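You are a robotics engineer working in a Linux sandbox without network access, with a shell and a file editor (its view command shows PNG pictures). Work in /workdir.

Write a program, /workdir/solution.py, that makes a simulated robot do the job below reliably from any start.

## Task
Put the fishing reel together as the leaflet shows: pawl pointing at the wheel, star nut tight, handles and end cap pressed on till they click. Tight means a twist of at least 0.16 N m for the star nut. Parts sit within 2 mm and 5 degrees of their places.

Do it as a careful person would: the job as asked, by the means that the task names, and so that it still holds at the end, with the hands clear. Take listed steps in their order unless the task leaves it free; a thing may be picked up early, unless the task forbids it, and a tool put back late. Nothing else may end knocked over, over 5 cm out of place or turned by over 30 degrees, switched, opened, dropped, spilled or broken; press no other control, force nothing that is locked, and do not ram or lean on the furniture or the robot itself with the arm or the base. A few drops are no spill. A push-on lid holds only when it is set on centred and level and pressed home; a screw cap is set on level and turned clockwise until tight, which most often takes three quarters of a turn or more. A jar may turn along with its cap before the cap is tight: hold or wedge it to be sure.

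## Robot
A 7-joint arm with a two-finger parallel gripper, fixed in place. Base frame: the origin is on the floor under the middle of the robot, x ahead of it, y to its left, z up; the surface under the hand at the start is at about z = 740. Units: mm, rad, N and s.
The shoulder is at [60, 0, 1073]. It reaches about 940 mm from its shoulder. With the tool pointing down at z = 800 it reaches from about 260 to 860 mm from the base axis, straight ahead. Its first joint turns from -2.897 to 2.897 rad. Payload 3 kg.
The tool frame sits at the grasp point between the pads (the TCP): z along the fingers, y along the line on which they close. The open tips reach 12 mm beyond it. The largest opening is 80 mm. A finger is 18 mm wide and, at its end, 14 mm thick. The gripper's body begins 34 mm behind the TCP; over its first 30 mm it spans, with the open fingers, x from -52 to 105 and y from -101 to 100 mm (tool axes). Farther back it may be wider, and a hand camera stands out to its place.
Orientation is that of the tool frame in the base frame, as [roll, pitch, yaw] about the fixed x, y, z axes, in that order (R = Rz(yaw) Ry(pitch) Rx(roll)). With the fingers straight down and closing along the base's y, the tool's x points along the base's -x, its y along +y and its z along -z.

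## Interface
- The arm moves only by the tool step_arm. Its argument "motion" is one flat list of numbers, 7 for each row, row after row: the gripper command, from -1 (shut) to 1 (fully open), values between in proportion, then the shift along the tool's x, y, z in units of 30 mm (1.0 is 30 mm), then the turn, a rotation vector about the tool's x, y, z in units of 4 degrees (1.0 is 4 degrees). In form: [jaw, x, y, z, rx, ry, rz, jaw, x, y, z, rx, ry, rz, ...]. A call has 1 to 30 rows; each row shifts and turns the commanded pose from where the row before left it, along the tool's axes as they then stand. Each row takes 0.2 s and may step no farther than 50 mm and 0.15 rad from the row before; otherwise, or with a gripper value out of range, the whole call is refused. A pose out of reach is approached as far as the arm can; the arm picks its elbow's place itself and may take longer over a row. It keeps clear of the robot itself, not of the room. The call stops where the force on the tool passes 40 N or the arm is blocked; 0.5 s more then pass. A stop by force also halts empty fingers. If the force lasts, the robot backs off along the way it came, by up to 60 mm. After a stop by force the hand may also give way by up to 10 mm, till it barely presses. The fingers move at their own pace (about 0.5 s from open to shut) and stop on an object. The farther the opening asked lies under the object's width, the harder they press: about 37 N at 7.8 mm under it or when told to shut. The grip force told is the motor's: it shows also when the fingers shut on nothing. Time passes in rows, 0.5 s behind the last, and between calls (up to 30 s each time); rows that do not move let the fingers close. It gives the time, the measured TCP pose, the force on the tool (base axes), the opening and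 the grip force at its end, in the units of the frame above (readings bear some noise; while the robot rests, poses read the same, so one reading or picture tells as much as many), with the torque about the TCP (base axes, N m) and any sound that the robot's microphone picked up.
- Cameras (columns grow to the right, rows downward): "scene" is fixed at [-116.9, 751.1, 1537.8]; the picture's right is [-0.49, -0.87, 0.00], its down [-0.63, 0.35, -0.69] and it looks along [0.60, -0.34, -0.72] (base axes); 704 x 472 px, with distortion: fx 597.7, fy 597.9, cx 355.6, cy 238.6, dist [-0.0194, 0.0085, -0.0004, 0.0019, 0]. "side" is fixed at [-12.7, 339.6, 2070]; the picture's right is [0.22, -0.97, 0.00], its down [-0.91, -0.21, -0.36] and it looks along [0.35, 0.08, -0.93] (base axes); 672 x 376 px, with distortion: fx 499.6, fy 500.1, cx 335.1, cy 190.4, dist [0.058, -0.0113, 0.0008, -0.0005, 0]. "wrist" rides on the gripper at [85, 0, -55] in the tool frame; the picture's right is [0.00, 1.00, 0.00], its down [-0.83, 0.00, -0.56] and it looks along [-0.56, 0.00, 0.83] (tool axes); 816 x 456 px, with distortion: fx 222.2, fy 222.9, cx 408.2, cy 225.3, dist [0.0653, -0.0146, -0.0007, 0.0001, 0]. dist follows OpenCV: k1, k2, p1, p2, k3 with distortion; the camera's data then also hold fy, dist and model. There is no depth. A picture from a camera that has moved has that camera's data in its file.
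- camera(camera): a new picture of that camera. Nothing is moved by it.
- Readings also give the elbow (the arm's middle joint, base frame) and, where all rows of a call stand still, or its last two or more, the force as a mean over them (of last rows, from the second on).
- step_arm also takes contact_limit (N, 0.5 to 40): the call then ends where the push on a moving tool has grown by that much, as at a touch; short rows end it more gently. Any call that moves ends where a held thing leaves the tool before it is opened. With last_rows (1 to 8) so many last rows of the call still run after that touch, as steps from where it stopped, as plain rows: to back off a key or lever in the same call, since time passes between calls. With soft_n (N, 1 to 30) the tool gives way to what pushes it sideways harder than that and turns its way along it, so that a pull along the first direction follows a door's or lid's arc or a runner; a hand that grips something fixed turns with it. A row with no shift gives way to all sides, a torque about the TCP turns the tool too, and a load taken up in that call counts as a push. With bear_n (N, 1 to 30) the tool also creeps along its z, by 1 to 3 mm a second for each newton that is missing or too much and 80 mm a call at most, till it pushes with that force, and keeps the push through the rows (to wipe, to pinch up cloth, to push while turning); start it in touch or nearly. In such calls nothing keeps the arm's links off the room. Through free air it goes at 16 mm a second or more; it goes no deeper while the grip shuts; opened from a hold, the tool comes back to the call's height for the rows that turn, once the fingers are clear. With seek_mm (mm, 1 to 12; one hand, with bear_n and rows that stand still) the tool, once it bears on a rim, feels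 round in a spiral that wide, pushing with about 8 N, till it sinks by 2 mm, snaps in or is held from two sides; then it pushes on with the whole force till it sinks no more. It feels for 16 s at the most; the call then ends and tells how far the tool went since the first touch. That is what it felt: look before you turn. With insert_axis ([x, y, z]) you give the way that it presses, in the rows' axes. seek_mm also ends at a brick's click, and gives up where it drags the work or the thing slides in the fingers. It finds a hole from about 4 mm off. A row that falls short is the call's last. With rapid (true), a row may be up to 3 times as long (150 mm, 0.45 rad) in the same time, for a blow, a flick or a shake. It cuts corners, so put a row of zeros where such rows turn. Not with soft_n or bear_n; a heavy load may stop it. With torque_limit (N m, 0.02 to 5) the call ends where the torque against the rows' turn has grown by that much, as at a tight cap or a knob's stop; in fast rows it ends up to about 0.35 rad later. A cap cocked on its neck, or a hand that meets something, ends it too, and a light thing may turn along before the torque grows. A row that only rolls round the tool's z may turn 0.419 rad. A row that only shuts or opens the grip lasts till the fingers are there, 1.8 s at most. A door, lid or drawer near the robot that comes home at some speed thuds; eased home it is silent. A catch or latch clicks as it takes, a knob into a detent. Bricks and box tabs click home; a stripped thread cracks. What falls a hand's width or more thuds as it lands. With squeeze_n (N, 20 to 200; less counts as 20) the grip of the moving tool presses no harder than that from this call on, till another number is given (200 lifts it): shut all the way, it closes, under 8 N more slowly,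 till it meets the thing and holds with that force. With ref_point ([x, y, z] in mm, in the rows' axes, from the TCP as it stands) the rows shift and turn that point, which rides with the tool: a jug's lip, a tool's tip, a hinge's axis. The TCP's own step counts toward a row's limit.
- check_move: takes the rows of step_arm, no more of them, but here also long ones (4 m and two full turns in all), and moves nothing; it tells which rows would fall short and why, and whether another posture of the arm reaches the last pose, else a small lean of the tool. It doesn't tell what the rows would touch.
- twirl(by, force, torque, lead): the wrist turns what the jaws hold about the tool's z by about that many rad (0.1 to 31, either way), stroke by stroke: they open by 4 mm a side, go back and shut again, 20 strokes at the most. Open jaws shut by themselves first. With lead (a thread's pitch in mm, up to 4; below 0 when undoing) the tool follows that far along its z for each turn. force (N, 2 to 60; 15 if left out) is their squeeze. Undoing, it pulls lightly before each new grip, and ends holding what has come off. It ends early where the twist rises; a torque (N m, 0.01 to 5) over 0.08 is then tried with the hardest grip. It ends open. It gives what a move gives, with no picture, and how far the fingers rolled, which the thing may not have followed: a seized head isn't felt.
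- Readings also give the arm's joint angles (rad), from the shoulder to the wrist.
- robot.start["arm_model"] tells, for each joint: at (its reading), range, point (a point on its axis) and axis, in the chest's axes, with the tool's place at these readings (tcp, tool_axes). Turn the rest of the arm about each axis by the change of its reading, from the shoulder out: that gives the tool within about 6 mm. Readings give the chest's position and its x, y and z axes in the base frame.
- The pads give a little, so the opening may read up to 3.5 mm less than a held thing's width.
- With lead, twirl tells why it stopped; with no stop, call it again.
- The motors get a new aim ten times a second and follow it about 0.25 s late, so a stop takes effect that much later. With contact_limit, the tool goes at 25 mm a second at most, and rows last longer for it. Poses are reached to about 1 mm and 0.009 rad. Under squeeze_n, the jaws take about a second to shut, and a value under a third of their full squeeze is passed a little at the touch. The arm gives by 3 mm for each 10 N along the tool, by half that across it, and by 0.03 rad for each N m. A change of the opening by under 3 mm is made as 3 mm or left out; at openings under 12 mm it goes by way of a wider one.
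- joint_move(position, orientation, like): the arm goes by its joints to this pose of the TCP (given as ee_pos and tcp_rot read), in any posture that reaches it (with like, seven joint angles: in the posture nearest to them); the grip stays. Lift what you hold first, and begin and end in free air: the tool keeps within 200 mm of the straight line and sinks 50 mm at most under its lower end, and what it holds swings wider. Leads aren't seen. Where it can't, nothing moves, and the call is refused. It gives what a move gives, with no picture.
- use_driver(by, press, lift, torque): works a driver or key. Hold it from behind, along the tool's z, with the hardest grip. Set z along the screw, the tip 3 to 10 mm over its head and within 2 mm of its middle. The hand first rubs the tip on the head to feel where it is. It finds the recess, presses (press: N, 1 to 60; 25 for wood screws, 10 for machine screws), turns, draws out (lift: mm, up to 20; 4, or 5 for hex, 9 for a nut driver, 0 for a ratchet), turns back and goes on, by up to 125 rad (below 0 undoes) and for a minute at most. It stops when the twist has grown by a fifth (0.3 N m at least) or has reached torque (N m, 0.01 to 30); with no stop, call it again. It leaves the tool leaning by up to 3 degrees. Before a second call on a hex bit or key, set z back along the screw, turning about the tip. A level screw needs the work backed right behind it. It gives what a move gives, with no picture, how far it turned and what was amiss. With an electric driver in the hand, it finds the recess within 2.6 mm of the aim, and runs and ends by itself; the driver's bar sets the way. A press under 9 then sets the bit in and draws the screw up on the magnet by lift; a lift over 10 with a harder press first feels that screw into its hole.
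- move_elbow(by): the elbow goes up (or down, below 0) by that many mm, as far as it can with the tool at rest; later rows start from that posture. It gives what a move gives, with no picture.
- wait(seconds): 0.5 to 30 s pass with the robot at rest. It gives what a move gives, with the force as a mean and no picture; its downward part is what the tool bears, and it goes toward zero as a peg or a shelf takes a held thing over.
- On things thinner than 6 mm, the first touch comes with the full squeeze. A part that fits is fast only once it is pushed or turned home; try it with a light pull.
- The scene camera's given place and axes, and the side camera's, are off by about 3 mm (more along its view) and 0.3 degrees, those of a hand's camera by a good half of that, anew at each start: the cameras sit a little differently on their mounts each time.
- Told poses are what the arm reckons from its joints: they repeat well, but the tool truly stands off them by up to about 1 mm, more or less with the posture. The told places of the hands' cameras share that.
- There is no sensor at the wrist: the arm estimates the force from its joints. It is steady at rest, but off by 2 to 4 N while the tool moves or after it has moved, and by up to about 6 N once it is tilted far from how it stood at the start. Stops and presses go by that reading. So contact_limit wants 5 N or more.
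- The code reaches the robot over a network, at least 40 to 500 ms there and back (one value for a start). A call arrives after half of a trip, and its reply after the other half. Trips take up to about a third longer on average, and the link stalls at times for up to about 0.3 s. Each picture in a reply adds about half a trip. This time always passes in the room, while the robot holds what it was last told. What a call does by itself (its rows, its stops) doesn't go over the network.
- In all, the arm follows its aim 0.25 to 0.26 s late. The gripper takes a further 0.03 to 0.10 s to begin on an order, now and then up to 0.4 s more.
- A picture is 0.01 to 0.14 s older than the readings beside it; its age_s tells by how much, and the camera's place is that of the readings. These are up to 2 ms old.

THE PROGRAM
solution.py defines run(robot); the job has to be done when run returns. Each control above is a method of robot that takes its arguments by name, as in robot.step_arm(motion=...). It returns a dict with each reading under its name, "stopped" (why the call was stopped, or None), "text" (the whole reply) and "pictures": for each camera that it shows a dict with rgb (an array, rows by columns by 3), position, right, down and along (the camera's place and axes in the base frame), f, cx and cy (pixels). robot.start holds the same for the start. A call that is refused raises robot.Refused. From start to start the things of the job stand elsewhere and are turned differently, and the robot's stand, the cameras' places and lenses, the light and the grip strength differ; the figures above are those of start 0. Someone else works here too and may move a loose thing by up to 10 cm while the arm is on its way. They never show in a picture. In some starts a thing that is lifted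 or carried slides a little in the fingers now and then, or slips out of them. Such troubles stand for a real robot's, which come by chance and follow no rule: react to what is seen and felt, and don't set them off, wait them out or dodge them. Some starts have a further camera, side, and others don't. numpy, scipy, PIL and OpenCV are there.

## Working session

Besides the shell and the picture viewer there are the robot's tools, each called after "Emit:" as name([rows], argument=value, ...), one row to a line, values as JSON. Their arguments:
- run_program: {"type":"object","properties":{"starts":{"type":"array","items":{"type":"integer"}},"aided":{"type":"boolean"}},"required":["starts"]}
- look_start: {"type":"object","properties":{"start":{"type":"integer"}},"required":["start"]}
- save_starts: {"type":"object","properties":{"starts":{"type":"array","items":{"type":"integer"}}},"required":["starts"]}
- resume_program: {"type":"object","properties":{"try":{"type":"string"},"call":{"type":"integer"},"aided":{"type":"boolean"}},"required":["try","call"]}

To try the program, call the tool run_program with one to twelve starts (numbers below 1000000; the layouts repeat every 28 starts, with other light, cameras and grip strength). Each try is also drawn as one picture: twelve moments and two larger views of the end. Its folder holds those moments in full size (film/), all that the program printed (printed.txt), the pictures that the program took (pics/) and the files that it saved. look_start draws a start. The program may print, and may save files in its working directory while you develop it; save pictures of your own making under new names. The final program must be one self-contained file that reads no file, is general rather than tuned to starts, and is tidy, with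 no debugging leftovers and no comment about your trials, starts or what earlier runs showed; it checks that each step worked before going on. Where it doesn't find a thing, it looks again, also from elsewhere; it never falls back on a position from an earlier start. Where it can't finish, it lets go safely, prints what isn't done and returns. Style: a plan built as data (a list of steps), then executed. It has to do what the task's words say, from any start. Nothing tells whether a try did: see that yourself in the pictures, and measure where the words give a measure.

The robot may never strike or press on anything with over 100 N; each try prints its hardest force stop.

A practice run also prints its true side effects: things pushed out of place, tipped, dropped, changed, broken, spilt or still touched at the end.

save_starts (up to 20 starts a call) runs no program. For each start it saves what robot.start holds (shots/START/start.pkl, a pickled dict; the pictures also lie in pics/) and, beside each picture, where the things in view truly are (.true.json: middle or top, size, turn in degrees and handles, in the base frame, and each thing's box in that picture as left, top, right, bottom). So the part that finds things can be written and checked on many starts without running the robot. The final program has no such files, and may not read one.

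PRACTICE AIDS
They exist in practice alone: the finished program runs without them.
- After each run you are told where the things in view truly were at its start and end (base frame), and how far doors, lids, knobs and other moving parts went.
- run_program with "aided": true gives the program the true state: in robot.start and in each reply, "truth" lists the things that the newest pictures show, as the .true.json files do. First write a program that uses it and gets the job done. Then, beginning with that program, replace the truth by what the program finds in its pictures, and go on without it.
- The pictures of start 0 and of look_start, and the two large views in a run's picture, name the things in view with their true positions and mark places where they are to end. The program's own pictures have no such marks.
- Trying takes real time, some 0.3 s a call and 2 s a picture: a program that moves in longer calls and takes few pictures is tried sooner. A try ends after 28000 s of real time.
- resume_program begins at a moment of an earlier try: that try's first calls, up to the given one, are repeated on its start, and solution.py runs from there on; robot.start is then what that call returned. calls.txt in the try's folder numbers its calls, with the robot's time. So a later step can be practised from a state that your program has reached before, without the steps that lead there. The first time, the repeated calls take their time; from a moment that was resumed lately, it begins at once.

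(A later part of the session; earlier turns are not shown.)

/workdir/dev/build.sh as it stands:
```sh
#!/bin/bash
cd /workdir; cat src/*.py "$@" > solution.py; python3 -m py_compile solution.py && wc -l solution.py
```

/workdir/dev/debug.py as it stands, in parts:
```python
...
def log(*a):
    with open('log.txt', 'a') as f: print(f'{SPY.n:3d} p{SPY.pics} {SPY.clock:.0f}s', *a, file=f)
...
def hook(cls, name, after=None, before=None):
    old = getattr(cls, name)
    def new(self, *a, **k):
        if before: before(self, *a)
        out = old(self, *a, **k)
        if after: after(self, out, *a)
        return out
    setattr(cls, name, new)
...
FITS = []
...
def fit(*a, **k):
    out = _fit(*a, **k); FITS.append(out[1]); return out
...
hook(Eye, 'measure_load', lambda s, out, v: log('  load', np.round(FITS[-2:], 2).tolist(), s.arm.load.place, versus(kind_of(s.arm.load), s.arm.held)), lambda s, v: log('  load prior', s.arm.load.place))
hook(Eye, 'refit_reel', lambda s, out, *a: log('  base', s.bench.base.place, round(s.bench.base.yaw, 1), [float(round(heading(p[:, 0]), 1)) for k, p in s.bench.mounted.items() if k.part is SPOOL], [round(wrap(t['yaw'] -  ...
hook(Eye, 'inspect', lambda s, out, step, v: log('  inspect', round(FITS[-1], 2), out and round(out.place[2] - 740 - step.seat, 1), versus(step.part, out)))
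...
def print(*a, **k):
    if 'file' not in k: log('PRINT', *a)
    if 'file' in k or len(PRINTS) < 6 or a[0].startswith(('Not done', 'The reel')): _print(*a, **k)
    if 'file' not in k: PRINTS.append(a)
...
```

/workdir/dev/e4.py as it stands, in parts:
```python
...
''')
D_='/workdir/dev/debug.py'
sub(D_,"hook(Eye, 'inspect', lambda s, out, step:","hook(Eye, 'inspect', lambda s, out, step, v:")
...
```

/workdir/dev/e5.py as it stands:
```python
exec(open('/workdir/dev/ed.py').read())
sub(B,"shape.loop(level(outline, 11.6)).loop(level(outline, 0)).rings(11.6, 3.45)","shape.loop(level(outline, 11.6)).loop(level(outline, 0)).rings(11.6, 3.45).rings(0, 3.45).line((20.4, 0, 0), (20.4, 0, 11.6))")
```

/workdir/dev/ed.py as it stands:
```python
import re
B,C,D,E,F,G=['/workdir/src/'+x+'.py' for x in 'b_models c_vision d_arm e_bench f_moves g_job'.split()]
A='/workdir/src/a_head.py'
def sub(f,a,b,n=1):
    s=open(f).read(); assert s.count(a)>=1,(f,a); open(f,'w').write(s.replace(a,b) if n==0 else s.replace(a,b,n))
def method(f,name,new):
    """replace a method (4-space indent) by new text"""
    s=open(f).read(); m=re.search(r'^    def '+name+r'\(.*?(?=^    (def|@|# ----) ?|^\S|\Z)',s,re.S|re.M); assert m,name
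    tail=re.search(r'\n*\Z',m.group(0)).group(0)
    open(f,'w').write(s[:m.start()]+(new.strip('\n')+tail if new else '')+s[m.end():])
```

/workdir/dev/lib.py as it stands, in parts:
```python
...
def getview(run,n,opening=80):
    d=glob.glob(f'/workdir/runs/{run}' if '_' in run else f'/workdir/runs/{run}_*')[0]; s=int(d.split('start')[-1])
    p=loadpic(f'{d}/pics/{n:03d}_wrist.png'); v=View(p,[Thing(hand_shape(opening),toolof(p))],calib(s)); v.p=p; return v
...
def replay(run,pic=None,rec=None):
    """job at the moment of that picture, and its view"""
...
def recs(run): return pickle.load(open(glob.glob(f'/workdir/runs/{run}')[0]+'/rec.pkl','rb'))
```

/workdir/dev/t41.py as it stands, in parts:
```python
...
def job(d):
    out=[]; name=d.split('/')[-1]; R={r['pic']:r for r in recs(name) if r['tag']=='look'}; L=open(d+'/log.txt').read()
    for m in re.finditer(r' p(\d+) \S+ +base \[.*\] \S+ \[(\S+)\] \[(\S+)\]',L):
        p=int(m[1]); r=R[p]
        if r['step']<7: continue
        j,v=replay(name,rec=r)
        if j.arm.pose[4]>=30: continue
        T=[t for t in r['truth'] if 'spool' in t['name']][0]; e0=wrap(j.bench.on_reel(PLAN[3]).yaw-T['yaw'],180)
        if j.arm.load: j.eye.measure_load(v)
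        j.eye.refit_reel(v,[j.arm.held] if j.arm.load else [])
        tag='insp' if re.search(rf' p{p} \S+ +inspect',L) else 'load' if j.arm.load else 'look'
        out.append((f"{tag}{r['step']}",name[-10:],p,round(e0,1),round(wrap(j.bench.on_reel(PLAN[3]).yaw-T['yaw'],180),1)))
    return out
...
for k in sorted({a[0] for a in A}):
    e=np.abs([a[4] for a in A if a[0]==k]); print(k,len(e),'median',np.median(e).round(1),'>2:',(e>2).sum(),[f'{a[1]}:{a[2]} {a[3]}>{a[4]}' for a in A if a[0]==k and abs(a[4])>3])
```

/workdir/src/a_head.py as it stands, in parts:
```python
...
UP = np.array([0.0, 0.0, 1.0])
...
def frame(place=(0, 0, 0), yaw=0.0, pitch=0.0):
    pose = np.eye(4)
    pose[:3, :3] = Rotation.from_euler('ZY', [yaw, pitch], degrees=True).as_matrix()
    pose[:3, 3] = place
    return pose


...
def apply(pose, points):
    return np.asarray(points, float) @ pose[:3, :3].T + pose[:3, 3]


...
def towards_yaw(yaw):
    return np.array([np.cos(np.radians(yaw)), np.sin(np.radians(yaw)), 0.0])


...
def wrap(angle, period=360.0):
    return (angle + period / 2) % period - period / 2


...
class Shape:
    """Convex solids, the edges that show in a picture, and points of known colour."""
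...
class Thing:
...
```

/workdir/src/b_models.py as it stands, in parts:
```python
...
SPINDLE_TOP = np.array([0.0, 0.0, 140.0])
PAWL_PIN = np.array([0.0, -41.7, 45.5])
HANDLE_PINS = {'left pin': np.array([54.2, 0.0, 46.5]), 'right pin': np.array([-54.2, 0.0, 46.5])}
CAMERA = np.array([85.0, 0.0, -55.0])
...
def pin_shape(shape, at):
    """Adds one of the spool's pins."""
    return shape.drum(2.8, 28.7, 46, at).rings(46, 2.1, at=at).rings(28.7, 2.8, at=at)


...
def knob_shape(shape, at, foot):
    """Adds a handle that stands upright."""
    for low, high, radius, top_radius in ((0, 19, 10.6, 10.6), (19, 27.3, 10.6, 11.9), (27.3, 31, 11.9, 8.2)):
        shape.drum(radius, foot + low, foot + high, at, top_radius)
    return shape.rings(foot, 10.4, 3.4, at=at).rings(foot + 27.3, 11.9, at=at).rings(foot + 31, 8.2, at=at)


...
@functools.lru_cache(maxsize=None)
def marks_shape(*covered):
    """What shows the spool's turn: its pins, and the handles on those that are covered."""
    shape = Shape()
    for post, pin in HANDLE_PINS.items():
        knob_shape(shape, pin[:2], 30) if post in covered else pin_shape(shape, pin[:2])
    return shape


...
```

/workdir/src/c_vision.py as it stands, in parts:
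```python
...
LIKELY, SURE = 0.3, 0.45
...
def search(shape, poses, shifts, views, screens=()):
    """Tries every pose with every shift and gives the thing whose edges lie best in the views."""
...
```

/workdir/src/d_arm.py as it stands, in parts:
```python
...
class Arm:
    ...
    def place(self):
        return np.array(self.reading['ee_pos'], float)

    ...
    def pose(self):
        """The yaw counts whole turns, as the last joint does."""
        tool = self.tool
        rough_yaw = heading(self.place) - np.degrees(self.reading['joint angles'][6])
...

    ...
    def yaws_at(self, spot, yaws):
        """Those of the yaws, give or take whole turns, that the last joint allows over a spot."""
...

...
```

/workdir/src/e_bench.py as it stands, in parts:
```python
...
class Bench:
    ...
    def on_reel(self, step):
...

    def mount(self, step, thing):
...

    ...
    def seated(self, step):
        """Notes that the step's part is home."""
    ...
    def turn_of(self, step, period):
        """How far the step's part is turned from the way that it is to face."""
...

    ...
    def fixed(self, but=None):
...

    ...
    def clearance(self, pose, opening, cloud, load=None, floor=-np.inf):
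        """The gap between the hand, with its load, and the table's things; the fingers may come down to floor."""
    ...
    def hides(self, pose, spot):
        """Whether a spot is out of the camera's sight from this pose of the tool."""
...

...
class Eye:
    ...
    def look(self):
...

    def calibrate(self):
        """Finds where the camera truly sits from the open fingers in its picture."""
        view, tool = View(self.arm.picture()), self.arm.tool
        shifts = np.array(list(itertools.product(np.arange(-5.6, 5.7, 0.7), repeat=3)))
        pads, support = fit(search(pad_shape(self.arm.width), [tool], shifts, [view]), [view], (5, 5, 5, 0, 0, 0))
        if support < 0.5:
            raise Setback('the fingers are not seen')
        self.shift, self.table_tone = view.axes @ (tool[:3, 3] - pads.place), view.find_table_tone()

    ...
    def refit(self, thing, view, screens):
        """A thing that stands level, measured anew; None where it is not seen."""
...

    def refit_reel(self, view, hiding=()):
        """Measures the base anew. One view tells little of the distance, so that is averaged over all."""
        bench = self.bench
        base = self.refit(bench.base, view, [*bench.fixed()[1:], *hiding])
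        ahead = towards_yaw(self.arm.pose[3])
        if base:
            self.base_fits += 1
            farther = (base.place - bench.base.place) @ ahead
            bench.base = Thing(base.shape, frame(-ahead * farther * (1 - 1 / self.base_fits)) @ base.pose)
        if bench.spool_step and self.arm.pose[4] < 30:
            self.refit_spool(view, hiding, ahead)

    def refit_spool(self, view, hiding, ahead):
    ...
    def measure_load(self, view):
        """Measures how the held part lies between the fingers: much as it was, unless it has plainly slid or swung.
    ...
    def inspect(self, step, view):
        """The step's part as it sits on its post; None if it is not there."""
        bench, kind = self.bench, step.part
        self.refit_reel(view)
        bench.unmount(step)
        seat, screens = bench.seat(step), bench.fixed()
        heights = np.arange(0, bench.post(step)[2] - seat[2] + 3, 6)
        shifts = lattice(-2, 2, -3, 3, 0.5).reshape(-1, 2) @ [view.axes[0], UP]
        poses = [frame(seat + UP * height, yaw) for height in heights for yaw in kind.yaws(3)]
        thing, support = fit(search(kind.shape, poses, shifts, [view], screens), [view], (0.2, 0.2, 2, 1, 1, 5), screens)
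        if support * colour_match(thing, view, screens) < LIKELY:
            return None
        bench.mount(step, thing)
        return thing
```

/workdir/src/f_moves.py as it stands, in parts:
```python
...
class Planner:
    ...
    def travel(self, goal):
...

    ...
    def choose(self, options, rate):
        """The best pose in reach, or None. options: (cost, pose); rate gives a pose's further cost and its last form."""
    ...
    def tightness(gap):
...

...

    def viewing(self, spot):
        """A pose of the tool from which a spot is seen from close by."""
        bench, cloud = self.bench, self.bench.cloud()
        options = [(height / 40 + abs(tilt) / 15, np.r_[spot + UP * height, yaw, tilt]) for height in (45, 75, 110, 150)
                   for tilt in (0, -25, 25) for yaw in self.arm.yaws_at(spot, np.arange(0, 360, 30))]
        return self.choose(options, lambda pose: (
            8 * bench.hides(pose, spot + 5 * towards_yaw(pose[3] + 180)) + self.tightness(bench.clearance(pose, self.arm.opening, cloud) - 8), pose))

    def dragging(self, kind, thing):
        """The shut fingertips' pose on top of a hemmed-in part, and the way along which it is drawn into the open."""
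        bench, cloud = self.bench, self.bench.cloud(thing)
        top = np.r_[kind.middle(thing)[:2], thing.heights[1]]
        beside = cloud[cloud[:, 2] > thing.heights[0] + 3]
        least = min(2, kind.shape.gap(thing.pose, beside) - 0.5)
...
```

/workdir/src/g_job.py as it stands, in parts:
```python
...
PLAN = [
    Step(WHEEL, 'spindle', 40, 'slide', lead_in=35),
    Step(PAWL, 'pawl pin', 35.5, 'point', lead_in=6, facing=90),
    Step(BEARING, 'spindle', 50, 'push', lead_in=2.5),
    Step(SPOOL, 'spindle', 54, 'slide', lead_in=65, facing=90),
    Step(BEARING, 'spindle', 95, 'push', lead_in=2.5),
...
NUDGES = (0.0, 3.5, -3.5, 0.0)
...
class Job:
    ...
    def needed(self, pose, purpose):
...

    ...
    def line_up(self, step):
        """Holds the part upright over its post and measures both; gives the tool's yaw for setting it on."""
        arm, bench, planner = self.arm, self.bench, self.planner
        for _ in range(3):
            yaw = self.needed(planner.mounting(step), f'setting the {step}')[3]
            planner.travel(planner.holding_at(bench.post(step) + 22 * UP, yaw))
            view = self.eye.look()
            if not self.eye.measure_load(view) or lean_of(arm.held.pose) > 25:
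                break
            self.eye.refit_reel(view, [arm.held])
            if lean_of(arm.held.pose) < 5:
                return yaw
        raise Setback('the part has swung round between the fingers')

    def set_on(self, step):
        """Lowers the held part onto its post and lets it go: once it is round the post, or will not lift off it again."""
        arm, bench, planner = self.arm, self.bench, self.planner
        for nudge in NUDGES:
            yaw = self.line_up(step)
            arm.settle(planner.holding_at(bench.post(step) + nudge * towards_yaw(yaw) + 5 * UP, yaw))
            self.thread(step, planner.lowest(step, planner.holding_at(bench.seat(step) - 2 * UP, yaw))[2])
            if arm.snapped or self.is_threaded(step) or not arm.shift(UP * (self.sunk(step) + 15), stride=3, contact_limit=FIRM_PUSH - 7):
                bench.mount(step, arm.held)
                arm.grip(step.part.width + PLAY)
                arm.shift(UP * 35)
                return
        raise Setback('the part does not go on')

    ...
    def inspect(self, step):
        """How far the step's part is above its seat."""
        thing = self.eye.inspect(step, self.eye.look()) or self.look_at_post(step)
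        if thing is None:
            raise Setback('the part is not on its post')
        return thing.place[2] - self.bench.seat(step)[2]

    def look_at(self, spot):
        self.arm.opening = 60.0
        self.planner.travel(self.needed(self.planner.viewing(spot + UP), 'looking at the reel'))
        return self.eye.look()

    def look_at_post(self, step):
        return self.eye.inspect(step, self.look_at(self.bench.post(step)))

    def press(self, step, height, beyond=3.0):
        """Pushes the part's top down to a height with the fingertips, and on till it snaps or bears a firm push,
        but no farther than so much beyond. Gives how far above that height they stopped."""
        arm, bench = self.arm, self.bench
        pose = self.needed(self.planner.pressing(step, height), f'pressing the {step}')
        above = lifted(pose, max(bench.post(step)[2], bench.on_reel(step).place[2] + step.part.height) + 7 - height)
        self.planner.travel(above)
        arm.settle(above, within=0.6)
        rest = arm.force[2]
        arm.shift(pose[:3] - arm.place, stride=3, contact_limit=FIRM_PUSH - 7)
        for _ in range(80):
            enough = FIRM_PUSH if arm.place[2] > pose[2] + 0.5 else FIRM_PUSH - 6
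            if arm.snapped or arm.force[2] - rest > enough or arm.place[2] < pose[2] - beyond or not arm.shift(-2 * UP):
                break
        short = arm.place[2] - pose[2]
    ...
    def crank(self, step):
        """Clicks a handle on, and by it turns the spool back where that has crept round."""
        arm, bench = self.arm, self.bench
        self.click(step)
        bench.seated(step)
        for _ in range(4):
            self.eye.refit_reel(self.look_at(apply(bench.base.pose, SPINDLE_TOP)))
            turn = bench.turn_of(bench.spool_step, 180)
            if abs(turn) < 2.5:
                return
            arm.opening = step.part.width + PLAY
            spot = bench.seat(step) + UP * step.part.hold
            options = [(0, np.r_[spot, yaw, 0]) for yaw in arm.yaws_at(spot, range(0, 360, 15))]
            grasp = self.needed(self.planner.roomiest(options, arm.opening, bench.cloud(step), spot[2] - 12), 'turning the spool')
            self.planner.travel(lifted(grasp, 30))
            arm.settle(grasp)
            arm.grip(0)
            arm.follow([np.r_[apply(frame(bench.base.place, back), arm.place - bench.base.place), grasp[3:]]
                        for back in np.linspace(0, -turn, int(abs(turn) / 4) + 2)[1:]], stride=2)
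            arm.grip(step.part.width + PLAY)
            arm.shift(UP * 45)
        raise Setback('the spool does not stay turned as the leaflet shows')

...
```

```bash
cd /workdir; cat > /tmp/e1.py <<'EOF'
exec(open('/workdir/dev/ed.py').read())
sub(E,'''        if bench.spool_step and self.arm.pose[4] < 30:
            self.refit_spool(view, hiding, ahead)
''','')
method(E,'refit_reel','''
    def refit_base(self, view):
        """Measures the base anew. One view tells little of the distance, so that is averaged over all."""
        bench, ahead = self.bench, towards_yaw(self.arm.pose[3])
        base = self.refit(bench.base, view, [*bench.fixed()[1:], *self.in_hand()])
        if base:
            self.base_fits += 1
            farther = (base.place - bench.base.place) @ ahead
            bench.base = Thing(base.shape, frame(-ahead * farther * (1 - 1 / self.base_fits)) @ base.pose)
''')
method(E,'refit_spool','''
    def refit_spool(self, view):
        """Measures the spool's turn by its pins and handles, the next of which may be on or not. Tells whether it was seen."""
        bench, spool = self.bench, self.bench.on_reel(self.bench.spool_step)
        handles = [step for step in bench.home if step.post in HANDLE_PINS]
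        screens = [*self.in_hand(), *(bench.on_reel(step) for step in bench.home if step not in (*handles, bench.spool_step))]
        turned = [spool.pose @ frame(yaw=turn) for turn in range(-60, 61)]
        shifts = np.outer(np.arange(-2, 2.1, 1), towards_yaw(self.arm.pose[3]))
        marks = [marks_shape(covered) for covered in range(len(handles), min(len(handles) + (not self.arm.load), 2) + 1)]
        found, support = max((fit(search(shape, turned, shifts, [view], screens), [view], (0.5, 0.5, 0, 0, 0, 2), screens)
                              for shape in marks), key=lambda fitted: fitted[1])
        if support > LIKELY:
            bench.mount(bench.spool_step, Thing(spool.shape, frame(spool.place, found.yaw)))
            for step in handles:
                bench.seated(step)
        return support > LIKELY
''')
sub(E,'''    def calibrate(self):''','''    def in_hand(self):
        return [self.arm.held] if self.arm.load else []

    def calibrate(self):''')
sub(E,'self.refit_reel(view)','self.refit_base(view)')
sub(B,'''def marks_shape(*covered):
    """What shows the spool's turn: its pins, and the handles on those that are covered."""
    shape = Shape()
    for post, pin in HANDLE_PINS.items():
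        knob_shape(shape, pin[:2], 30) if post in covered else pin_shape(shape, pin[:2])
''','''def marks_shape(covered):
    """What shows the spool's turn: its pins, with handles on the first so many of them."""
    shape = Shape()
    for index, pin in enumerate(HANDLE_PINS.values()):
        knob_shape(shape, pin[:2], 30) if index < covered else pin_shape(shape, pin[:2])
''')
sub(B,"HANDLE_PINS = {'left pin': np.array([54.2, 0.0, 46.5]), 'right pin': np.array([-54.2, 0.0, 46.5])}","HANDLE_PINS = {'right pin': np.array([-54.2, 0.0, 46.5]), 'left pin': np.array([54.2, 0.0, 46.5])}")
sub(G,'self.eye.refit_reel(view, [arm.held])','self.eye.refit_base(view)')
sub(G,'''        for nudge in NUDGES:
            yaw = self.line_up(step)''','''        for nudge in NUDGES:
            if step.post in HANDLE_PINS:
                self.measure_spool()
            yaw = self.line_up(step)''')
method(G,'look_at','''
    def look_at(self, spot):
        if not self.arm.load:
            self.arm.opening = 60.0
        self.planner.travel(self.needed(self.planner.viewing(spot + UP), 'looking at the reel'))
        return self.eye.look()
''')
method(G,'look_at_post','''
    def look_at_post(self, step):
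        if step.post in HANDLE_PINS:
            self.measure_spool()
        return self.eye.inspect(step, self.look_at(self.bench.post(step)))

    def measure_spool(self):
        """How far the spool is turned from its place. It is looked at from one side after the other, till two measurements agree."""
        bench = self.bench
        for _ in range(4):
            before = bench.turn_of(bench.spool_step, 180)
            view = self.look_at(apply(bench.base.pose, SPINDLE_TOP))
            self.eye.refit_base(view)
            if self.eye.refit_spool(view) and abs(bench.turn_of(bench.spool_step, 180) - before) < 1.5:
                break
        return bench.turn_of(bench.spool_step, 180)
''')
sub(G,'''            self.eye.refit_reel(self.look_at(apply(bench.base.pose, SPINDLE_TOP)))
            turn = bench.turn_of(bench.spool_step, 180)
''','''            turn = self.measure_spool()
''')
method(F,'viewing','''
    def viewing(self, spot):
        """A pose of the tool from which a spot is seen from close by; from another side, if the tool is over it already."""
        arm, bench, cloud = self.arm, self.bench, self.bench.cloud()
        over_it = np.linalg.norm((arm.place - spot)[:2]) < 5
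        options = [(height / 40 + abs(tilt) / 15 + 4 * (over_it and abs(yaw - arm.pose[3]) < 45), np.r_[spot + UP * height, yaw, tilt])
                   for height in (45, 75, 110, 150) for tilt in (0, -25, 25) for yaw in arm.yaws_at(spot, np.arange(0, 360, 30))]

        def rate(pose):
            hidden = bench.hides(pose, spot + 5 * towards_yaw(pose[3] + 180))
            return 8 * hidden + self.tightness(bench.clearance(pose, arm.opening, cloud, arm.load) - 8), pose
        return self.choose(options, rate)
''')
sub('/workdir/dev/debug.py',"hook(Eye, 'refit_reel', lambda s, out, *a: log('  base', s.bench.base.place, round(s.bench.base.yaw, 1), [float","hook(Eye, 'refit_base', lambda s, out, *a: log('  base', s.bench.base.place, round(s.bench.base.yaw, 1)))\nhook(Eye, 'refit_spool', lambda s, out, *a: log('  spool', np.round(FITS[-2:], 2), [float")
EOF
python3 /tmp/e1.py; grep -n "refit_reel" src/*.py dev/debug.py
cat > dev/t43.py <<'EOF'
from lib import *
import re
from multiprocessing import Pool
def job(d):
    out=[]; name=d.split('/')[-1]; L=open(d+'/log.txt').read()
    for r in recs(name):
        if r['tag']!='look' or r['step'] is None or r['step']<4: continue
        p=r['pic']
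        if not re.search(rf' p{p} \S+ +base',L): continue
        j,v=replay(name,rec=r)
        if abs(j.arm.pose[4])>=30 or np.linalg.norm((j.arm.place-j.bench.base.place)[:2])>8: continue
        if r['step'] not in (7,8,9,10): continue
        T=[t for t in r['truth'] if 'spool' in t['name']][0]; e0=wrap(j.bench.on_reel(PLAN[3]).yaw-T['yaw'],180)
        if j.arm.load: j.eye.measure_load(v)
        if r['step']==7 and PLAN[7] in j.bench.mounted: j.bench.home.append(PLAN[7])
        j.eye.refit_base(v); t=time.time(); ok=j.eye.refit_spool(v); t=time.time()-t
        tag='insp' if re.search(rf' p{p} \S+ +inspect',L) else 'load' if j.arm.load else 'look'
        out.append((f"{tag}{r['step']}",name[-10:],p,round(e0,1),round(wrap(j.bench.on_reel(PLAN[3]).yaw-T['yaw'],180),1),ok,t))
    return out
with Pool(2) as P: A=sum(P.map(job,[d for g in sys.argv[1].split(',') for d in sorted(glob.glob('/workdir/runs/'+g))]),[])
for k in sorted({a[0] for a in A}):
    e=np.abs([a[4] for a in A if a[0]==k]); print(k,len(e),'unseen',sum(not a[5] for a in A if a[0]==k),'t',np.mean([a[6] for a in A if a[0]==k]).round(1),'median',np.median(e).round(1),'>1.5:',(e>1.5).sum(),[f'{a[1]}:{a[2]} {a[3]}>{a[4]}' for a in A if a[0]==k and abs(a[4])>2])
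EOF
cd dev; export OMP_NUM_THREADS=1; timeout 570 python3 t43.py '036*,035*'
```

```text
insp10 46 unseen 0 t 0.3 median 0.3 >1.5: 0 []
insp7 46 unseen 1 t 0.5 median 0.3 >1.5: 3 ['35_start77:41 1.8>2.8']
load10 23 unseen 0 t 0.4 median 0.3 >1.5: 0 []
load7 23 unseen 0 t 0.2 median 0.2 >1.5: 2 ['36_start87:40 -0.8>4.0', '35_start77:38 2.4>2.5']
look8 26 unseen 0 t 0.6 median 0.4 >1.5: 1 []
look9 24 unseen 0 t 0.3 median 0.3 >1.5: 0 []
```

```bash
cd /workdir; dev/build.sh dev/debug.py; python3 -m pyflakes solution.py 2>/dev/null | head
```

```text
1815 solution.py
```

Emit:
run_program(starts=[92,86,97,98,99,100,101,102,103,104,105,106], aided=true)

```text
start 92: the program ran to its end; ended at 701 s after 408 calls; force stops 1, the hardest at 40 N; side effects: none; picture: runs/037_start92/film.png
truly, at the start (base frame, mm): toothed click wheel middle [457.0, 555.0, 745.0], turned -169.0 degrees; ball bearing middle [424.0, 693.0, 759.0], turned -45.0 degrees; wooden spool middle [767.0, 353.0, 763.0], turned 82.0 degrees; ball bearing middle [495.0, 622.0, 759.0], turned -45.0 degrees; leather drag washer middle [461.0, 661.0, 757.0], turned -47.0 degrees; black drag collar middle [354.0, 699.0, 744.0], turned 169.0 degrees; red pawl middle [276.0, 493.0, 746.0], turned 64.0 degrees; star nut middle [363.0, 480.0, 746.0], turned 128.0 degrees; brass end cap middle [497.0, 240.0, 749.0], turned 84.0 degrees; cream handle middle [431.0, 307.0, 751.0], turned 99.0 degrees; cream handle middle [618.0, 288.0, 751.0], turned 60.0 degrees
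truly, at the end (base frame, mm): toothed click wheel middle [587.0, 474.0, 785.0], turned 173.0 degrees; ball bearing middle [587.0, 474.0, 838.0], turned -79.0 degrees; wooden spool middle [588.0, 474.0, 818.0], turned 133.0 degrees; ball bearing middle [587.0, 474.0, 794.0], turned -72.0 degrees; leather drag washer middle [586.0, 474.0, 844.0], turned -66.0 degrees; black drag collar middle [587.0, 474.0, 851.0], turned 179.0 degrees; red pawl middle [612.0, 450.0, 782.0], turned -46.0 degrees; star nut middle [587.0, 474.0, 863.0], turned 100.0 degrees; brass end cap middle [587.0, 474.0, 880.0], turned 84.0 degrees; cream handle middle [550.0, 513.0, 840.0], turned -166.0 degrees; cream handle middle [625.0, 434.0, 840.0], turned -100.0 degrees
The reel is put together.
clock 701.4 real 819 cpu 47

start 86: the program ran to its end; ended at 708 s after 389 calls; force stops 0; side effects: none; picture: runs/037_start86/film.png
truly, at the start (base frame, mm): toothed click wheel middle [421.0, 534.0, 745.0], turned 89.0 degrees; ball bearing middle [424.0, 693.0, 759.0], turned -45.0 degrees; wooden spool middle [774.0, 266.0, 763.0], turned 158.0 degrees; ball bearing middle [495.0, 622.0, 759.0], turned -45.0 degrees; leather drag washer middle [459.0, 664.0, 756.0], turned -54.0 degrees; black drag collar middle [346.0, 465.0, 744.0], turned -167.0 degrees; red pawl middle [517.0, 362.0, 746.0], turned 91.0 degrees; star nut middle [296.0, 533.0, 746.0], turned -22.0 degrees; brass end cap middle [415.0, 398.0, 749.0], turned -11.0 degrees; cream handle middle [460.0, 260.0, 751.0], turned 120.0 degrees; cream handle middle [559.0, 145.0, 751.0], turned 87.0 degrees
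truly, at the end (base frame, mm): toothed click wheel middle [587.0, 473.0, 785.0], turned 71.0 degrees; ball bearing middle [587.0, 474.0, 839.0], turned -66.0 degrees; wooden spool middle [587.0, 474.0, 818.0], turned 135.0 degrees; ball bearing middle [587.0, 474.0, 794.0], turned -79.0 degrees; leather drag washer middle [586.0, 474.0, 845.0], turned -147.0 degrees; black drag collar middle [587.0, 474.0, 851.0], turned -173.0 degrees; red pawl middle [612.0, 449.0, 782.0], turned -42.0 degrees; star nut middle [587.0, 474.0, 863.0], turned -20.0 degrees; brass end cap middle [587.0, 474.0, 880.0], turned -21.0 degrees; cream handle middle [549.0, 512.0, 840.0], turned 171.0 degrees; cream handle middle [626.0, 436.0, 840.0], turned -72.0 degrees
The reel is put together.
clock 708.4 real 853 cpu 48

start 97: the program ran to its end; ended at 682 s after 352 calls; force stops 0; side effects: none; picture: runs/037_start97/film.png
truly, at the start (base frame, mm): toothed click wheel middle [627.0, 135.0, 745.0], turned -171.0 degrees; ball bearing middle [690.0, 240.0, 759.0], turned -90.0 degrees; wooden spool middle [684.0, -317.0, 763.0], turned -165.0 degrees; ball bearing middle [690.0, 140.0, 759.0], turned -90.0 degrees; leather drag washer middle [701.0, 189.0, 757.0], turned -90.0 degrees; black drag collar middle [502.0, 94.0, 744.0], turned 6.0 degrees; red pawl middle [568.0, 113.0, 746.0], turned 86.0 degrees; star nut middle [586.0, 288.0, 746.0], turned -32.0 degrees; brass end cap middle [522.0, -193.0, 749.0], turned -125.0 degrees; cream handle middle [543.0, -306.0, 751.0], turned 22.0 degrees; cream handle middle [450.0, -284.0, 751.0], turned 100.0 degrees
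truly, at the end (base frame, mm): toothed click wheel middle [650.0, -30.0, 785.0], turned 173.0 degrees; ball bearing middle [650.0, -30.0, 838.0], turned -120.0 degrees; wooden spool middle [650.0, -30.0, 817.0], turned -91.0 degrees; ball bearing middle [650.0, -30.0, 794.0], turned -105.0 degrees; leather drag washer middle [650.0, -30.0, 844.0], turned -105.0 degrees; black drag collar middle [650.0, -30.0, 851.0], turned 5.0 degrees; red pawl middle [650.0, -65.0, 782.0], turned -90.0 degrees; star nut middle [650.0, -30.0, 863.0], turned -59.0 degrees; brass end cap middle [650.0, -30.0, 880.0], turned -117.0 degrees; cream handle middle [650.0, -84.0, 840.0], turned -144.0 degrees; cream handle middle [651.0, 24.0, 840.0], turned 121.0 degrees
The reel is put together.
clock 682.1 real 830 cpu 45

start 98: the program ran to its end; ended at 776 s after 440 calls; force stops 1, the hardest at 40 N; side effects: none; picture: runs/037_start98/film.png
truly, at the start (base frame, mm): toothed click wheel middle [584.0, 219.0, 745.0], turned -81.0 degrees; ball bearing middle [740.0, 340.0, 759.0], turned -90.0 degrees; wooden spool middle [644.0, -309.0, 763.0], turned -23.0 degrees; ball bearing middle [740.0, 240.0, 759.0], turned -90.0 degrees; leather drag washer middle [740.0, 290.0, 757.0], turned -90.0 degrees; black drag collar middle [668.0, 234.0, 744.0], turned 158.0 degrees; red pawl middle [512.0, 232.0, 746.0], turned 119.0 degrees; star nut middle [650.0, 482.0, 746.0], turned 131.0 degrees; brass end cap middle [694.0, -81.0, 749.0], turned 56.0 degrees; cream handle middle [582.0, -15.0, 751.0], turned 159.0 degrees; cream handle middle [605.0, -154.0, 751.0], turned -49.0 degrees
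truly, at the end (base frame, mm): toothed click wheel middle [700.0, 70.0, 785.0], turned -83.0 degrees; ball bearing middle [700.0, 71.0, 839.0], turned -96.0 degrees; wooden spool middle [700.0, 70.0, 818.0], turned -91.0 degrees; ball bearing middle [701.0, 70.0, 794.0], turned -120.0 degrees; leather drag washer middle [700.0, 71.0, 845.0], turned -96.0 degrees; black drag collar middle [700.0, 70.0, 851.0], turned -171.0 degrees; red pawl middle [700.0, 36.0, 782.0], turned -89.0 degrees; star nut middle [700.0, 70.0, 863.0], turned 130.0 degrees; brass end cap middle [700.0, 70.0, 880.0], turned 6.0 degrees; cream handle middle [700.0, 16.0, 840.0], turned -98.0 degrees; cream handle middle [701.0, 124.0, 840.0], turned 119.0 degrees
click wheel on the spindle: the fingers did not close on the click wheel
spool on the spindle: the spool slipped out of the fingers
The reel is put together.
clock 775.7 real 967 cpu 58

start 99: the program ran to its end; ended at 728 s after 389 calls; force stops 0; side effects: none; picture: runs/037_start99/film.png
truly, at the start (base frame, mm): toothed click wheel middle [670.0, 74.0, 745.0], turned 36.0 degrees; ball bearing middle [740.0, 190.0, 759.0], turned -90.0 degrees; wooden spool middle [823.0, -419.0, 763.0], turned 44.0 degrees; ball bearing middle [740.0, 90.0, 759.0], turned -90.0 degrees; leather drag washer middle [740.0, 140.0, 757.0], turned -90.0 degrees; black drag collar middle [557.0, -75.0, 744.0], turned -69.0 degrees; red pawl middle [585.0, 70.0, 746.0], turned 90.0 degrees; star nut middle [475.0, 154.0, 746.0], turned 102.0 degrees; brass end cap middle [539.0, -172.0, 749.0], turned 95.0 degrees; cream handle middle [475.0, -125.0, 751.0], turned 177.0 degrees; cream handle middle [619.0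, -373.0, 751.0], turned -50.0 degrees
truly, at the end (base frame, mm): toothed click wheel middle [700.0, -80.0, 785.0], turned 24.0 degrees; ball bearing middle [700.0, -80.0, 794.0], turned -120.0 degrees; wooden spool middle [700.0, -81.0, 817.0], turned -90.0 degrees; ball bearing middle [700.0, -80.0, 839.0], turned -120.0 degrees; leather drag washer middle [700.0, -80.0, 845.0], turned -90.0 degrees; black drag collar middle [700.0, -80.0, 851.0], turned -69.0 degrees; red pawl middle [700.0, -114.0, 782.0], turned -91.0 degrees; star nut middle [700.0, -80.0, 863.0], turned 110.0 degrees; brass end cap middle [700.0, -80.0, 880.0], turned 100.0 degrees; cream handle middle [701.0, -27.0, 840.0], turned 121.0 degrees; cream handle middle [700.0, -135.0, 840.0], turned -143.0 degrees
The reel is put together.
clock 727.6 real 868 cpu 50

start 100: the program ran to its end; ended at 769 s after 459 calls; force stops 0; side effects: none; picture: runs/037_start100/film.png
truly, at the start (base frame, mm): toothed click wheel middle [392.0, 452.0, 745.0], turned 148.0 degrees; ball bearing middle [429.0, 688.0, 758.0], turned -46.0 degrees; wooden spool middle [781.0, 274.0, 763.0], turned 63.0 degrees; ball bearing middle [495.0, 622.0, 759.0], turned -45.0 degrees; leather drag washer middle [463.0, 660.0, 757.0], turned -46.0 degrees; black drag collar middle [385.0, 598.0, 744.0], turned -163.0 degrees; red pawl middle [475.0, 425.0, 746.0], turned 114.0 degrees; star nut middle [295.0, 429.0, 746.0], turned 59.0 degrees; brass end cap middle [646.0, 240.0, 749.0], turned -43.0 degrees; cream handle middle [666.0, 180.0, 751.0], turned -59.0 degrees; cream handle middle [547.0, 152.0, 751.0], turned 107.0 degrees
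truly, at the end (base frame, mm): toothed click wheel middle [587.0, 473.0, 785.0], turned 134.0 degrees; ball bearing middle [587.0, 474.0, 839.0], turned -146.0 degrees; wooden spool middle [587.0, 474.0, 818.0], turned 135.0 degrees; ball bearing middle [587.0, 474.0, 794.0], turned 87.0 degrees; leather drag washer middle [586.0, 474.0, 845.0], turned -66.0 degrees; black drag collar middle [587.0, 474.0, 851.0], turned -169.0 degrees; red pawl middle [612.0, 449.0, 782.0], turned -45.0 degrees; star nut middle [587.0, 474.0, 862.0], turned 40.0 degrees; brass end cap middle [587.0, 474.0, 880.0], turned -28.0 degrees; cream handle middle [549.0, 512.0, 840.0], turned 160.0 degrees; cream handle middle [625.0, 436.0, 840.0], turned -79.0 degrees
bearing on the spindle: the bearing slipped out of the fingers
The reel is put together.
clock 768.9 real 927 cpu 52

start 101: the program ran to its end; ended at 763 s after 375 calls; force stops 0; side effects: none; picture: runs/037_start101/film.png
truly, at the start (base frame, mm): toothed click wheel middle [565.0, 138.0, 745.0], turned 146.0 degrees; ball bearing middle [690.0, 290.0, 759.0], turned -90.0 degrees; wooden spool middle [396.0, -61.0, 763.0], turned -169.0 degrees; ball bearing middle [690.0, 190.0, 759.0], turned -90.0 degrees; leather drag washer middle [695.0, 246.0, 756.0], turned -86.0 degrees; black drag collar middle [521.0, 50.0, 744.0], turned 30.0 degrees; red pawl middle [486.0, 184.0, 746.0], turned -114.0 degrees; star nut middle [384.0, 94.0, 746.0], turned 7.0 degrees; brass end cap middle [527.0, -2.0, 749.0], turned 179.0 degrees; cream handle middle [631.0, -133.0, 751.0], turned 44.0 degrees; cream handle middle [702.0, -270.0, 751.0], turned -136.0 degrees
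truly, at the end (base frame, mm): toothed click wheel middle [650.0, 20.0, 785.0], turned 66.0 degrees; ball bearing middle [650.0, 20.0, 794.0], turned -124.0 degrees; wooden spool middle [650.0, 20.0, 818.0], turned -89.0 degrees; ball bearing middle [650.0, 20.0, 839.0], turned -110.0 degrees; leather drag washer middle [650.0, 20.0, 845.0], turned -164.0 degrees; black drag collar middle [650.0, 20.0, 851.0], turned 45.0 degrees; red pawl middle [650.0, -15.0, 782.0], turned -88.0 degrees; star nut middle [650.0, 20.0, 862.0], turned 0.0 degrees; brass end cap middle [650.0, 20.0, 880.0], turned 179.0 degrees; cream handle middle [651.0, -34.0, 840.0], turned -99.0 degrees; cream handle middle [649.0, 74.0, 840.0], turned 121.0 degrees
The reel is put together.
clock 762.3 real 940 cpu 50

start 102: the program ran to its end; ended at 645 s after 383 calls; force stops 0; side effects: none; picture: runs/037_start102/film.png
truly, at the start (base frame, mm): toothed click wheel middle [514.0, 133.0, 745.0], turned 12.0 degrees; ball bearing middle [690.0, 240.0, 759.0], turned -90.0 degrees; wooden spool middle [610.0, -228.0, 763.0], turned -175.0 degrees; ball bearing middle [690.0, 140.0, 759.0], turned -90.0 degrees; leather drag washer middle [696.0, 191.0, 757.0], turned -84.0 degrees; black drag collar middle [520.0, 324.0, 744.0], turned 118.0 degrees; red pawl middle [514.0, 58.0, 746.0], turned 125.0 degrees; star nut middle [594.0, 253.0, 746.0], turned -118.0 degrees; brass end cap middle [486.0, -20.0, 749.0], turned -88.0 degrees; cream handle middle [470.0, -185.0, 751.0], turned 175.0 degrees; cream handle middle [487.0, -317.0, 751.0], turned -40.0 degrees
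truly, at the end (base frame, mm): toothed click wheel middle [650.0, -30.0, 785.0], turned 3.0 degrees; ball bearing middle [650.0, -30.0, 794.0], turned -136.0 degrees; wooden spool middle [650.0, -31.0, 817.0], turned -89.0 degrees; ball bearing middle [650.0, -30.0, 839.0], turned -120.0 degrees; leather drag washer middle [650.0, -29.0, 845.0], turned -98.0 degrees; black drag collar middle [650.0, -29.0, 851.0], turned 89.0 degrees; red pawl middle [650.0, -64.0, 782.0], turned -91.0 degrees; star nut middle [650.0, -30.0, 863.0], turned -119.0 degrees; brass end cap middle [650.0, -30.0, 880.0], turned -88.0 degrees; cream handle middle [651.0, -85.0, 840.0], turned -121.0 degrees; cream handle middle [650.0, 23.0, 840.0], turned 122.0 degrees
The reel is put together.
clock 644.6 real 806 cpu 47

start 103: the program ran to its end; ended at 670 s after 369 calls; force stops 0; side effects: none; picture: runs/037_start103/film.png
truly, at the start (base frame, mm): toothed click wheel middle [423.0, 573.0, 745.0], turned -63.0 degrees; ball bearing middle [389.0, 728.0, 759.0], turned -45.0 degrees; wooden spool middle [720.0, 357.0, 763.0], turned -28.0 degrees; ball bearing middle [460.0, 658.0, 759.0], turned -45.0 degrees; leather drag washer middle [424.0, 693.0, 757.0], turned -45.0 degrees; black drag collar middle [257.0, 464.0, 744.0], turned -160.0 degrees; red pawl middle [369.0, 451.0, 746.0], turned 70.0 degrees; star nut middle [328.0, 594.0, 746.0], turned -75.0 degrees; brass end cap middle [432.0, 257.0, 749.0], turned -142.0 degrees; cream handle middle [612.0, 235.0, 751.0], turned -72.0 degrees; cream handle middle [635.0, 163.0, 751.0], turned -68.0 degrees
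truly, at the end (base frame, mm): toothed click wheel middle [552.0, 509.0, 785.0], turned -117.0 degrees; ball bearing middle [551.0, 510.0, 839.0], turned -56.0 degrees; wooden spool middle [552.0, 509.0, 818.0], turned -46.0 degrees; ball bearing middle [552.0, 509.0, 794.0], turned -45.0 degrees; leather drag washer middle [551.0, 510.0, 845.0], turned -58.0 degrees; black drag collar middle [551.0, 509.0, 851.0], turned -173.0 degrees; red pawl middle [576.0, 485.0, 782.0], turned -45.0 degrees; star nut middle [552.0, 509.0, 863.0], turned -79.0 degrees; brass end cap middle [552.0, 509.0, 880.0], turned -129.0 degrees; cream handle middle [515.0, 548.0, 840.0], turned 169.0 degrees; cream handle middle [589.0, 470.0, 840.0], turned -83.0 degrees
The reel is put together.
clock 669.9 real 858 cpu 46

start 104: the program ran to its end; ended at 802 s after 409 calls; force stops 0; side effects: none; picture: runs/037_start104/film.png
truly, at the start (base frame, mm): toothed click wheel middle [329.0, 514.0, 745.0], turned 25.0 degrees; ball bearing middle [389.0, 728.0, 759.0], turned -45.0 degrees; wooden spool middle [727.0, 417.0, 763.0], turned 48.0 degrees; ball bearing middle [460.0, 658.0, 759.0], turned -45.0 degrees; leather drag washer middle [424.0, 693.0, 757.0], turned -45.0 degrees; black drag collar middle [489.0, 708.0, 744.0], turned -26.0 degrees; red pawl middle [358.0, 420.0, 746.0], turned -59.0 degrees; star nut middle [175.0, 629.0, 746.0], turned 175.0 degrees; brass end cap middle [427.0, 370.0, 749.0], turned -158.0 degrees; cream handle middle [537.0, 342.0, 751.0], turned -161.0 degrees; cream handle middle [575.0, 271.0, 751.0], turned -68.0 degrees
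truly, at the end (base frame, mm): toothed click wheel middle [552.0, 509.0, 785.0], turned 17.0 degrees; ball bearing middle [552.0, 509.0, 839.0], turned -55.0 degrees; wooden spool middle [552.0, 509.0, 818.0], turned 135.0 degrees; ball bearing middle [552.0, 509.0, 794.0], turned -47.0 degrees; leather drag washer middle [551.0, 509.0, 845.0], turned -54.0 degrees; black drag collar middle [551.0, 509.0, 851.0], turned -31.0 degrees; red pawl middle [576.0, 484.0, 782.0], turned -46.0 degrees; star nut middle [552.0, 509.0, 863.0], turned 171.0 degrees; brass end cap middle [552.0, 509.0, 880.0], turned -152.0 degrees; cream handle middle [590.0, 471.0, 840.0], turned -94.0 degrees; cream handle middle [514.0, 547.0, 839.0], turned 173.0 degrees
pawl on the pawl pin: the pawl slipped out of the fingers
The reel is put together.
clock 801.7 real 910 cpu 47

start 105: the program ran to its end; ended at 716 s after 352 calls; force stops 0; side effects: none; picture: runs/037_start105/film.png
truly, at the start (base frame, mm): toothed click wheel middle [295.0, 583.0, 745.0], turned 164.0 degrees; ball bearing middle [318.0, 799.0, 759.0], turned -45.0 degrees; wooden spool middle [710.0, 396.0, 763.0], turned -35.0 degrees; ball bearing middle [389.0, 728.0, 759.0], turned -45.0 degrees; leather drag washer middle [355.0, 768.0, 757.0], turned -51.0 degrees; black drag collar middle [276.0, 670.0, 744.0], turned -125.0 degrees; red pawl middle [265.0, 489.0, 746.0], turned -180.0 degrees; star nut middle [127.0, 790.0, 746.0], turned 104.0 degrees; brass end cap middle [464.0, 428.0, 749.0], turned 130.0 degrees; cream handle middle [481.0, 364.0, 751.0], turned 50.0 degrees; cream handle middle [630.0, 269.0, 751.0], turned -70.0 degrees
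truly, at the end (base frame, mm): toothed click wheel middle [481.0, 580.0, 785.0], turned 172.0 degrees; ball bearing middle [481.0, 580.0, 839.0], turned -71.0 degrees; wooden spool middle [481.0, 580.0, 818.0], turned -44.0 degrees; ball bearing middle [481.0, 580.0, 794.0], turned -55.0 degrees; leather drag washer middle [481.0, 580.0, 845.0], turned -61.0 degrees; black drag collar middle [480.0, 580.0, 851.0], turned -137.0 degrees; red pawl middle [505.0, 556.0, 782.0], turned -44.0 degrees; star nut middle [481.0, 580.0, 863.0], turned 50.0 degrees; brass end cap middle [481.0, 580.0, 880.0], turned 121.0 degrees; cream handle middle [442.0, 617.0, 840.0], turned 170.0 degrees; cream handle middle [520.0, 542.0, 840.0], turned -72.0 degrees
The reel is put together.
clock 716.3 real 880 cpu 41

start 106: the program ran to its end; ended at 847 s after 393 calls; force stops 1, the hardest at 40 N; side effects: none; picture: runs/037_start106/film.png
truly, at the start (base frame, mm): toothed click wheel middle [533.0, 104.0, 745.0], turned -62.0 degrees; ball bearing middle [690.0, 240.0, 759.0], turned -90.0 degrees; wooden spool middle [771.0, -357.0, 763.0], turned 96.0 degrees; ball bearing middle [690.0, 148.0, 758.0], turned -94.0 degrees; leather drag washer middle [698.0, 195.0, 757.0], turned -100.0 degrees; black drag collar middle [445.0, 194.0, 744.0], turned -69.0 degrees; red pawl middle [607.0, 161.0, 746.0], turned 133.0 degrees; star nut middle [494.0, 262.0, 746.0], turned -111.0 degrees; brass end cap middle [457.0, -165.0, 749.0], turned 65.0 degrees; cream handle middle [557.0, -157.0, 751.0], turned -81.0 degrees; cream handle middle [428.0, -243.0, 751.0], turned 175.0 degrees
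truly, at the end (base frame, mm): toothed click wheel middle [650.0, -30.0, 785.0], turned -119.0 degrees; ball bearing middle [650.0, -30.0, 794.0], turned -136.0 degrees; wooden spool middle [650.0, -30.0, 818.0], turned 91.0 degrees; ball bearing middle [650.0, -29.0, 839.0], turned -166.0 degrees; leather drag washer middle [650.0, -29.0, 845.0], turned 171.0 degrees; black drag collar middle [650.0, -30.0, 851.0], turned -84.0 degrees; red pawl middle [650.0, -64.0, 782.0], turned -90.0 degrees; star nut middle [650.0, -30.0, 863.0], turned -120.0 degrees; brass end cap middle [650.0, -30.0, 880.0], turned 70.0 degrees; cream handle middle [652.0, -84.0, 840.0], turned -99.0 degrees; cream handle middle [649.0, 24.0, 840.0], turned 121.0 degrees; reel leaflet middle [868.0, -35.0, 873.0], turned -94.0 degrees
The reel is put together.
clock 846.5 real 1022 cpu 55
```

```bash
cd /workdir; for s in 92 98 106; do echo == $s; grep -n -B7 -A6 -i "passed\|force on the tool\|blocked" runs/037_start$s/log.txt | grep -v "load prior" | sed 's/stopped in row//; s/step_ //; s/  */ /g' | cut -c1-190; done
```

```text
== 92
112-173 p27 254s [586.3 474.8 865.3] F [-7.1 -6. 22.2] w 15.0 
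113-174 p27 255s [586.3 474.6 863.4] F [-6.5 -6.3 21.8] w 15.0 
114-175 p27 256s [586.5 474.4 861.1] F [-5.6 -6.4 21.8] w 15.0 
115-176 p27 256s [586.4 474.3 859. ] F [-5.6 -6.9 20.9] w 15.0 
116-177 p27 257s [586.5 474.6 857.8] F [-6.2 -6.4 21.3] w 15.0 
117-178 p27 258s [586.4 474.6 855.2] F [-6. -6.8 22. ] w 15.0 
118-179 p27 259s [586.5 474.7 853.7] F [-6.4 -6.1 22.8] w 15.0 
119:180 p27 260s [587. 474.5 853.6] F [-3.3 -1.8 2.7] w 15.0 1: the force on the tool passed its limit at 40 N (the readings are from after the stop) 
120-181 p27 261s pressed -1.4
121-181 p27 261s STEP 5 washer on the spindle
122-182 p27 261s plan grasp [461.4 660.7 765. 60. 16. ] (True,)
123-184 p28 265s measure washer 0.81 [460.4 661.3 757. ] lean 0 ERR [-0.6 0.3 0. ] tilt 0
124-185 p28 265s plan grasp [460.4 661.3 765. 60. 16. ] (True,)
125-190 p28 273s took w 28.6
== 98
198-286 p44 555s inspect 0.88 2.2 [698.9 70.2 864.7] lean 1 ERR [-1.1 0.2 1.7] tilt 0 dyaw -0.3 yaw 10
199-286 p44 555s STEP 8 handle on the right pin
200-287 p44 555s plan grasp [572.7 -14.2 757.5 161. -32.5] (True,)
201-289 p45 562s measure handle 0.69 [584.4 -16. 751.4] lean 87 ERR [ 2.4 -1. 0.4] tilt 88 dyaw 0
202-289 p45 562s plan grasp None (True,)
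203-289 p45 562s plan grasp None (False,)
204-290 p45 562s plan dragging (array([584.4, -16. , 775.8, 20. , 0. ]), array([-60., 0., 0.])) 
205:294 p45 575s [571.3 -17.7 774.3] F [1.1 0.5 2.5] w 0.0 7: the force on the tool passed its limit at 40 N (the readings are from after the stop) 
206-296 p45 576s plan grasp [531. -18.5 757.1 -20.9 -25.5] (True,)
207-298 p46 579s measure handle 0.0 [537.1 -6.2 751.4] lean 87 ERR [-37.9 9.8 0.4] tilt 86 dyaw -66
208-298 p46 579s measure handle 0.69 [575.7 -16.1 751.4] lean 88 ERR [ 0.7 -0.1 0.4] tilt 86 dyaw -81
209-298 p46 579s measure handle 0.0 None
210-298 p46 579s plan grasp None (True,)
211-299 p46 579s plan grasp [582.2 -18.7 757.5 -21.6 32. ] (False,)
== 106
114-173 p30 329s [650.9 -31.4 860.8] F [-4.9 -0.8 18.4] w 15.0 
115-174 p30 330s [650.9 -31.4 859. ] F [-2.7 -0.2 18.2] w 15.0 
116-175 p30 331s [651. -31.7 857.6] F [-3.1 -0.2 19. ] w 15.0 
117-176 p30 332s [650.8 -31.5 855.1] F [-3.3 -1.3 19. ] w 15.0 
118-177 p30 334s [650.8 -31.5 854.8] F [-4.8 -1.6 22.5] w 15.0 
119-178 p30 335s [650.8 -31.5 854.7] F [-6.7 -1.8 27.7] w 15.0 
120-179 p30 336s [651. -31.5 854.4] F [-8.2 -2. 32.1] w 15.0 
121:180 p30 337s [650.9 -31.6 854.7] F [-0.2 -0.5 1.6] w 15.1 2: the force on the tool passed its limit at 40 N (the readings are from after the stop) 
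122-180 p30 337s pressed -0.6
123-180 p30 337s STEP 5 washer on the spindle
124-181 p30 337s plan grasp [697.7 194.7 765.1 15. 0. ] (True,)
125-183 p31 342s measure washer 0.4 [699.4 194.9 756.4] lean 29 ERR [ 1.4 -0.1 -0.6] tilt 27
126-183 p31 342s measure washer 0.02 [708.8 132.2 760.2] lean 50 ERR [ 10.8 -62.8 3.2] tilt 27
127-183 p31 342s measure washer 0.0 None
```

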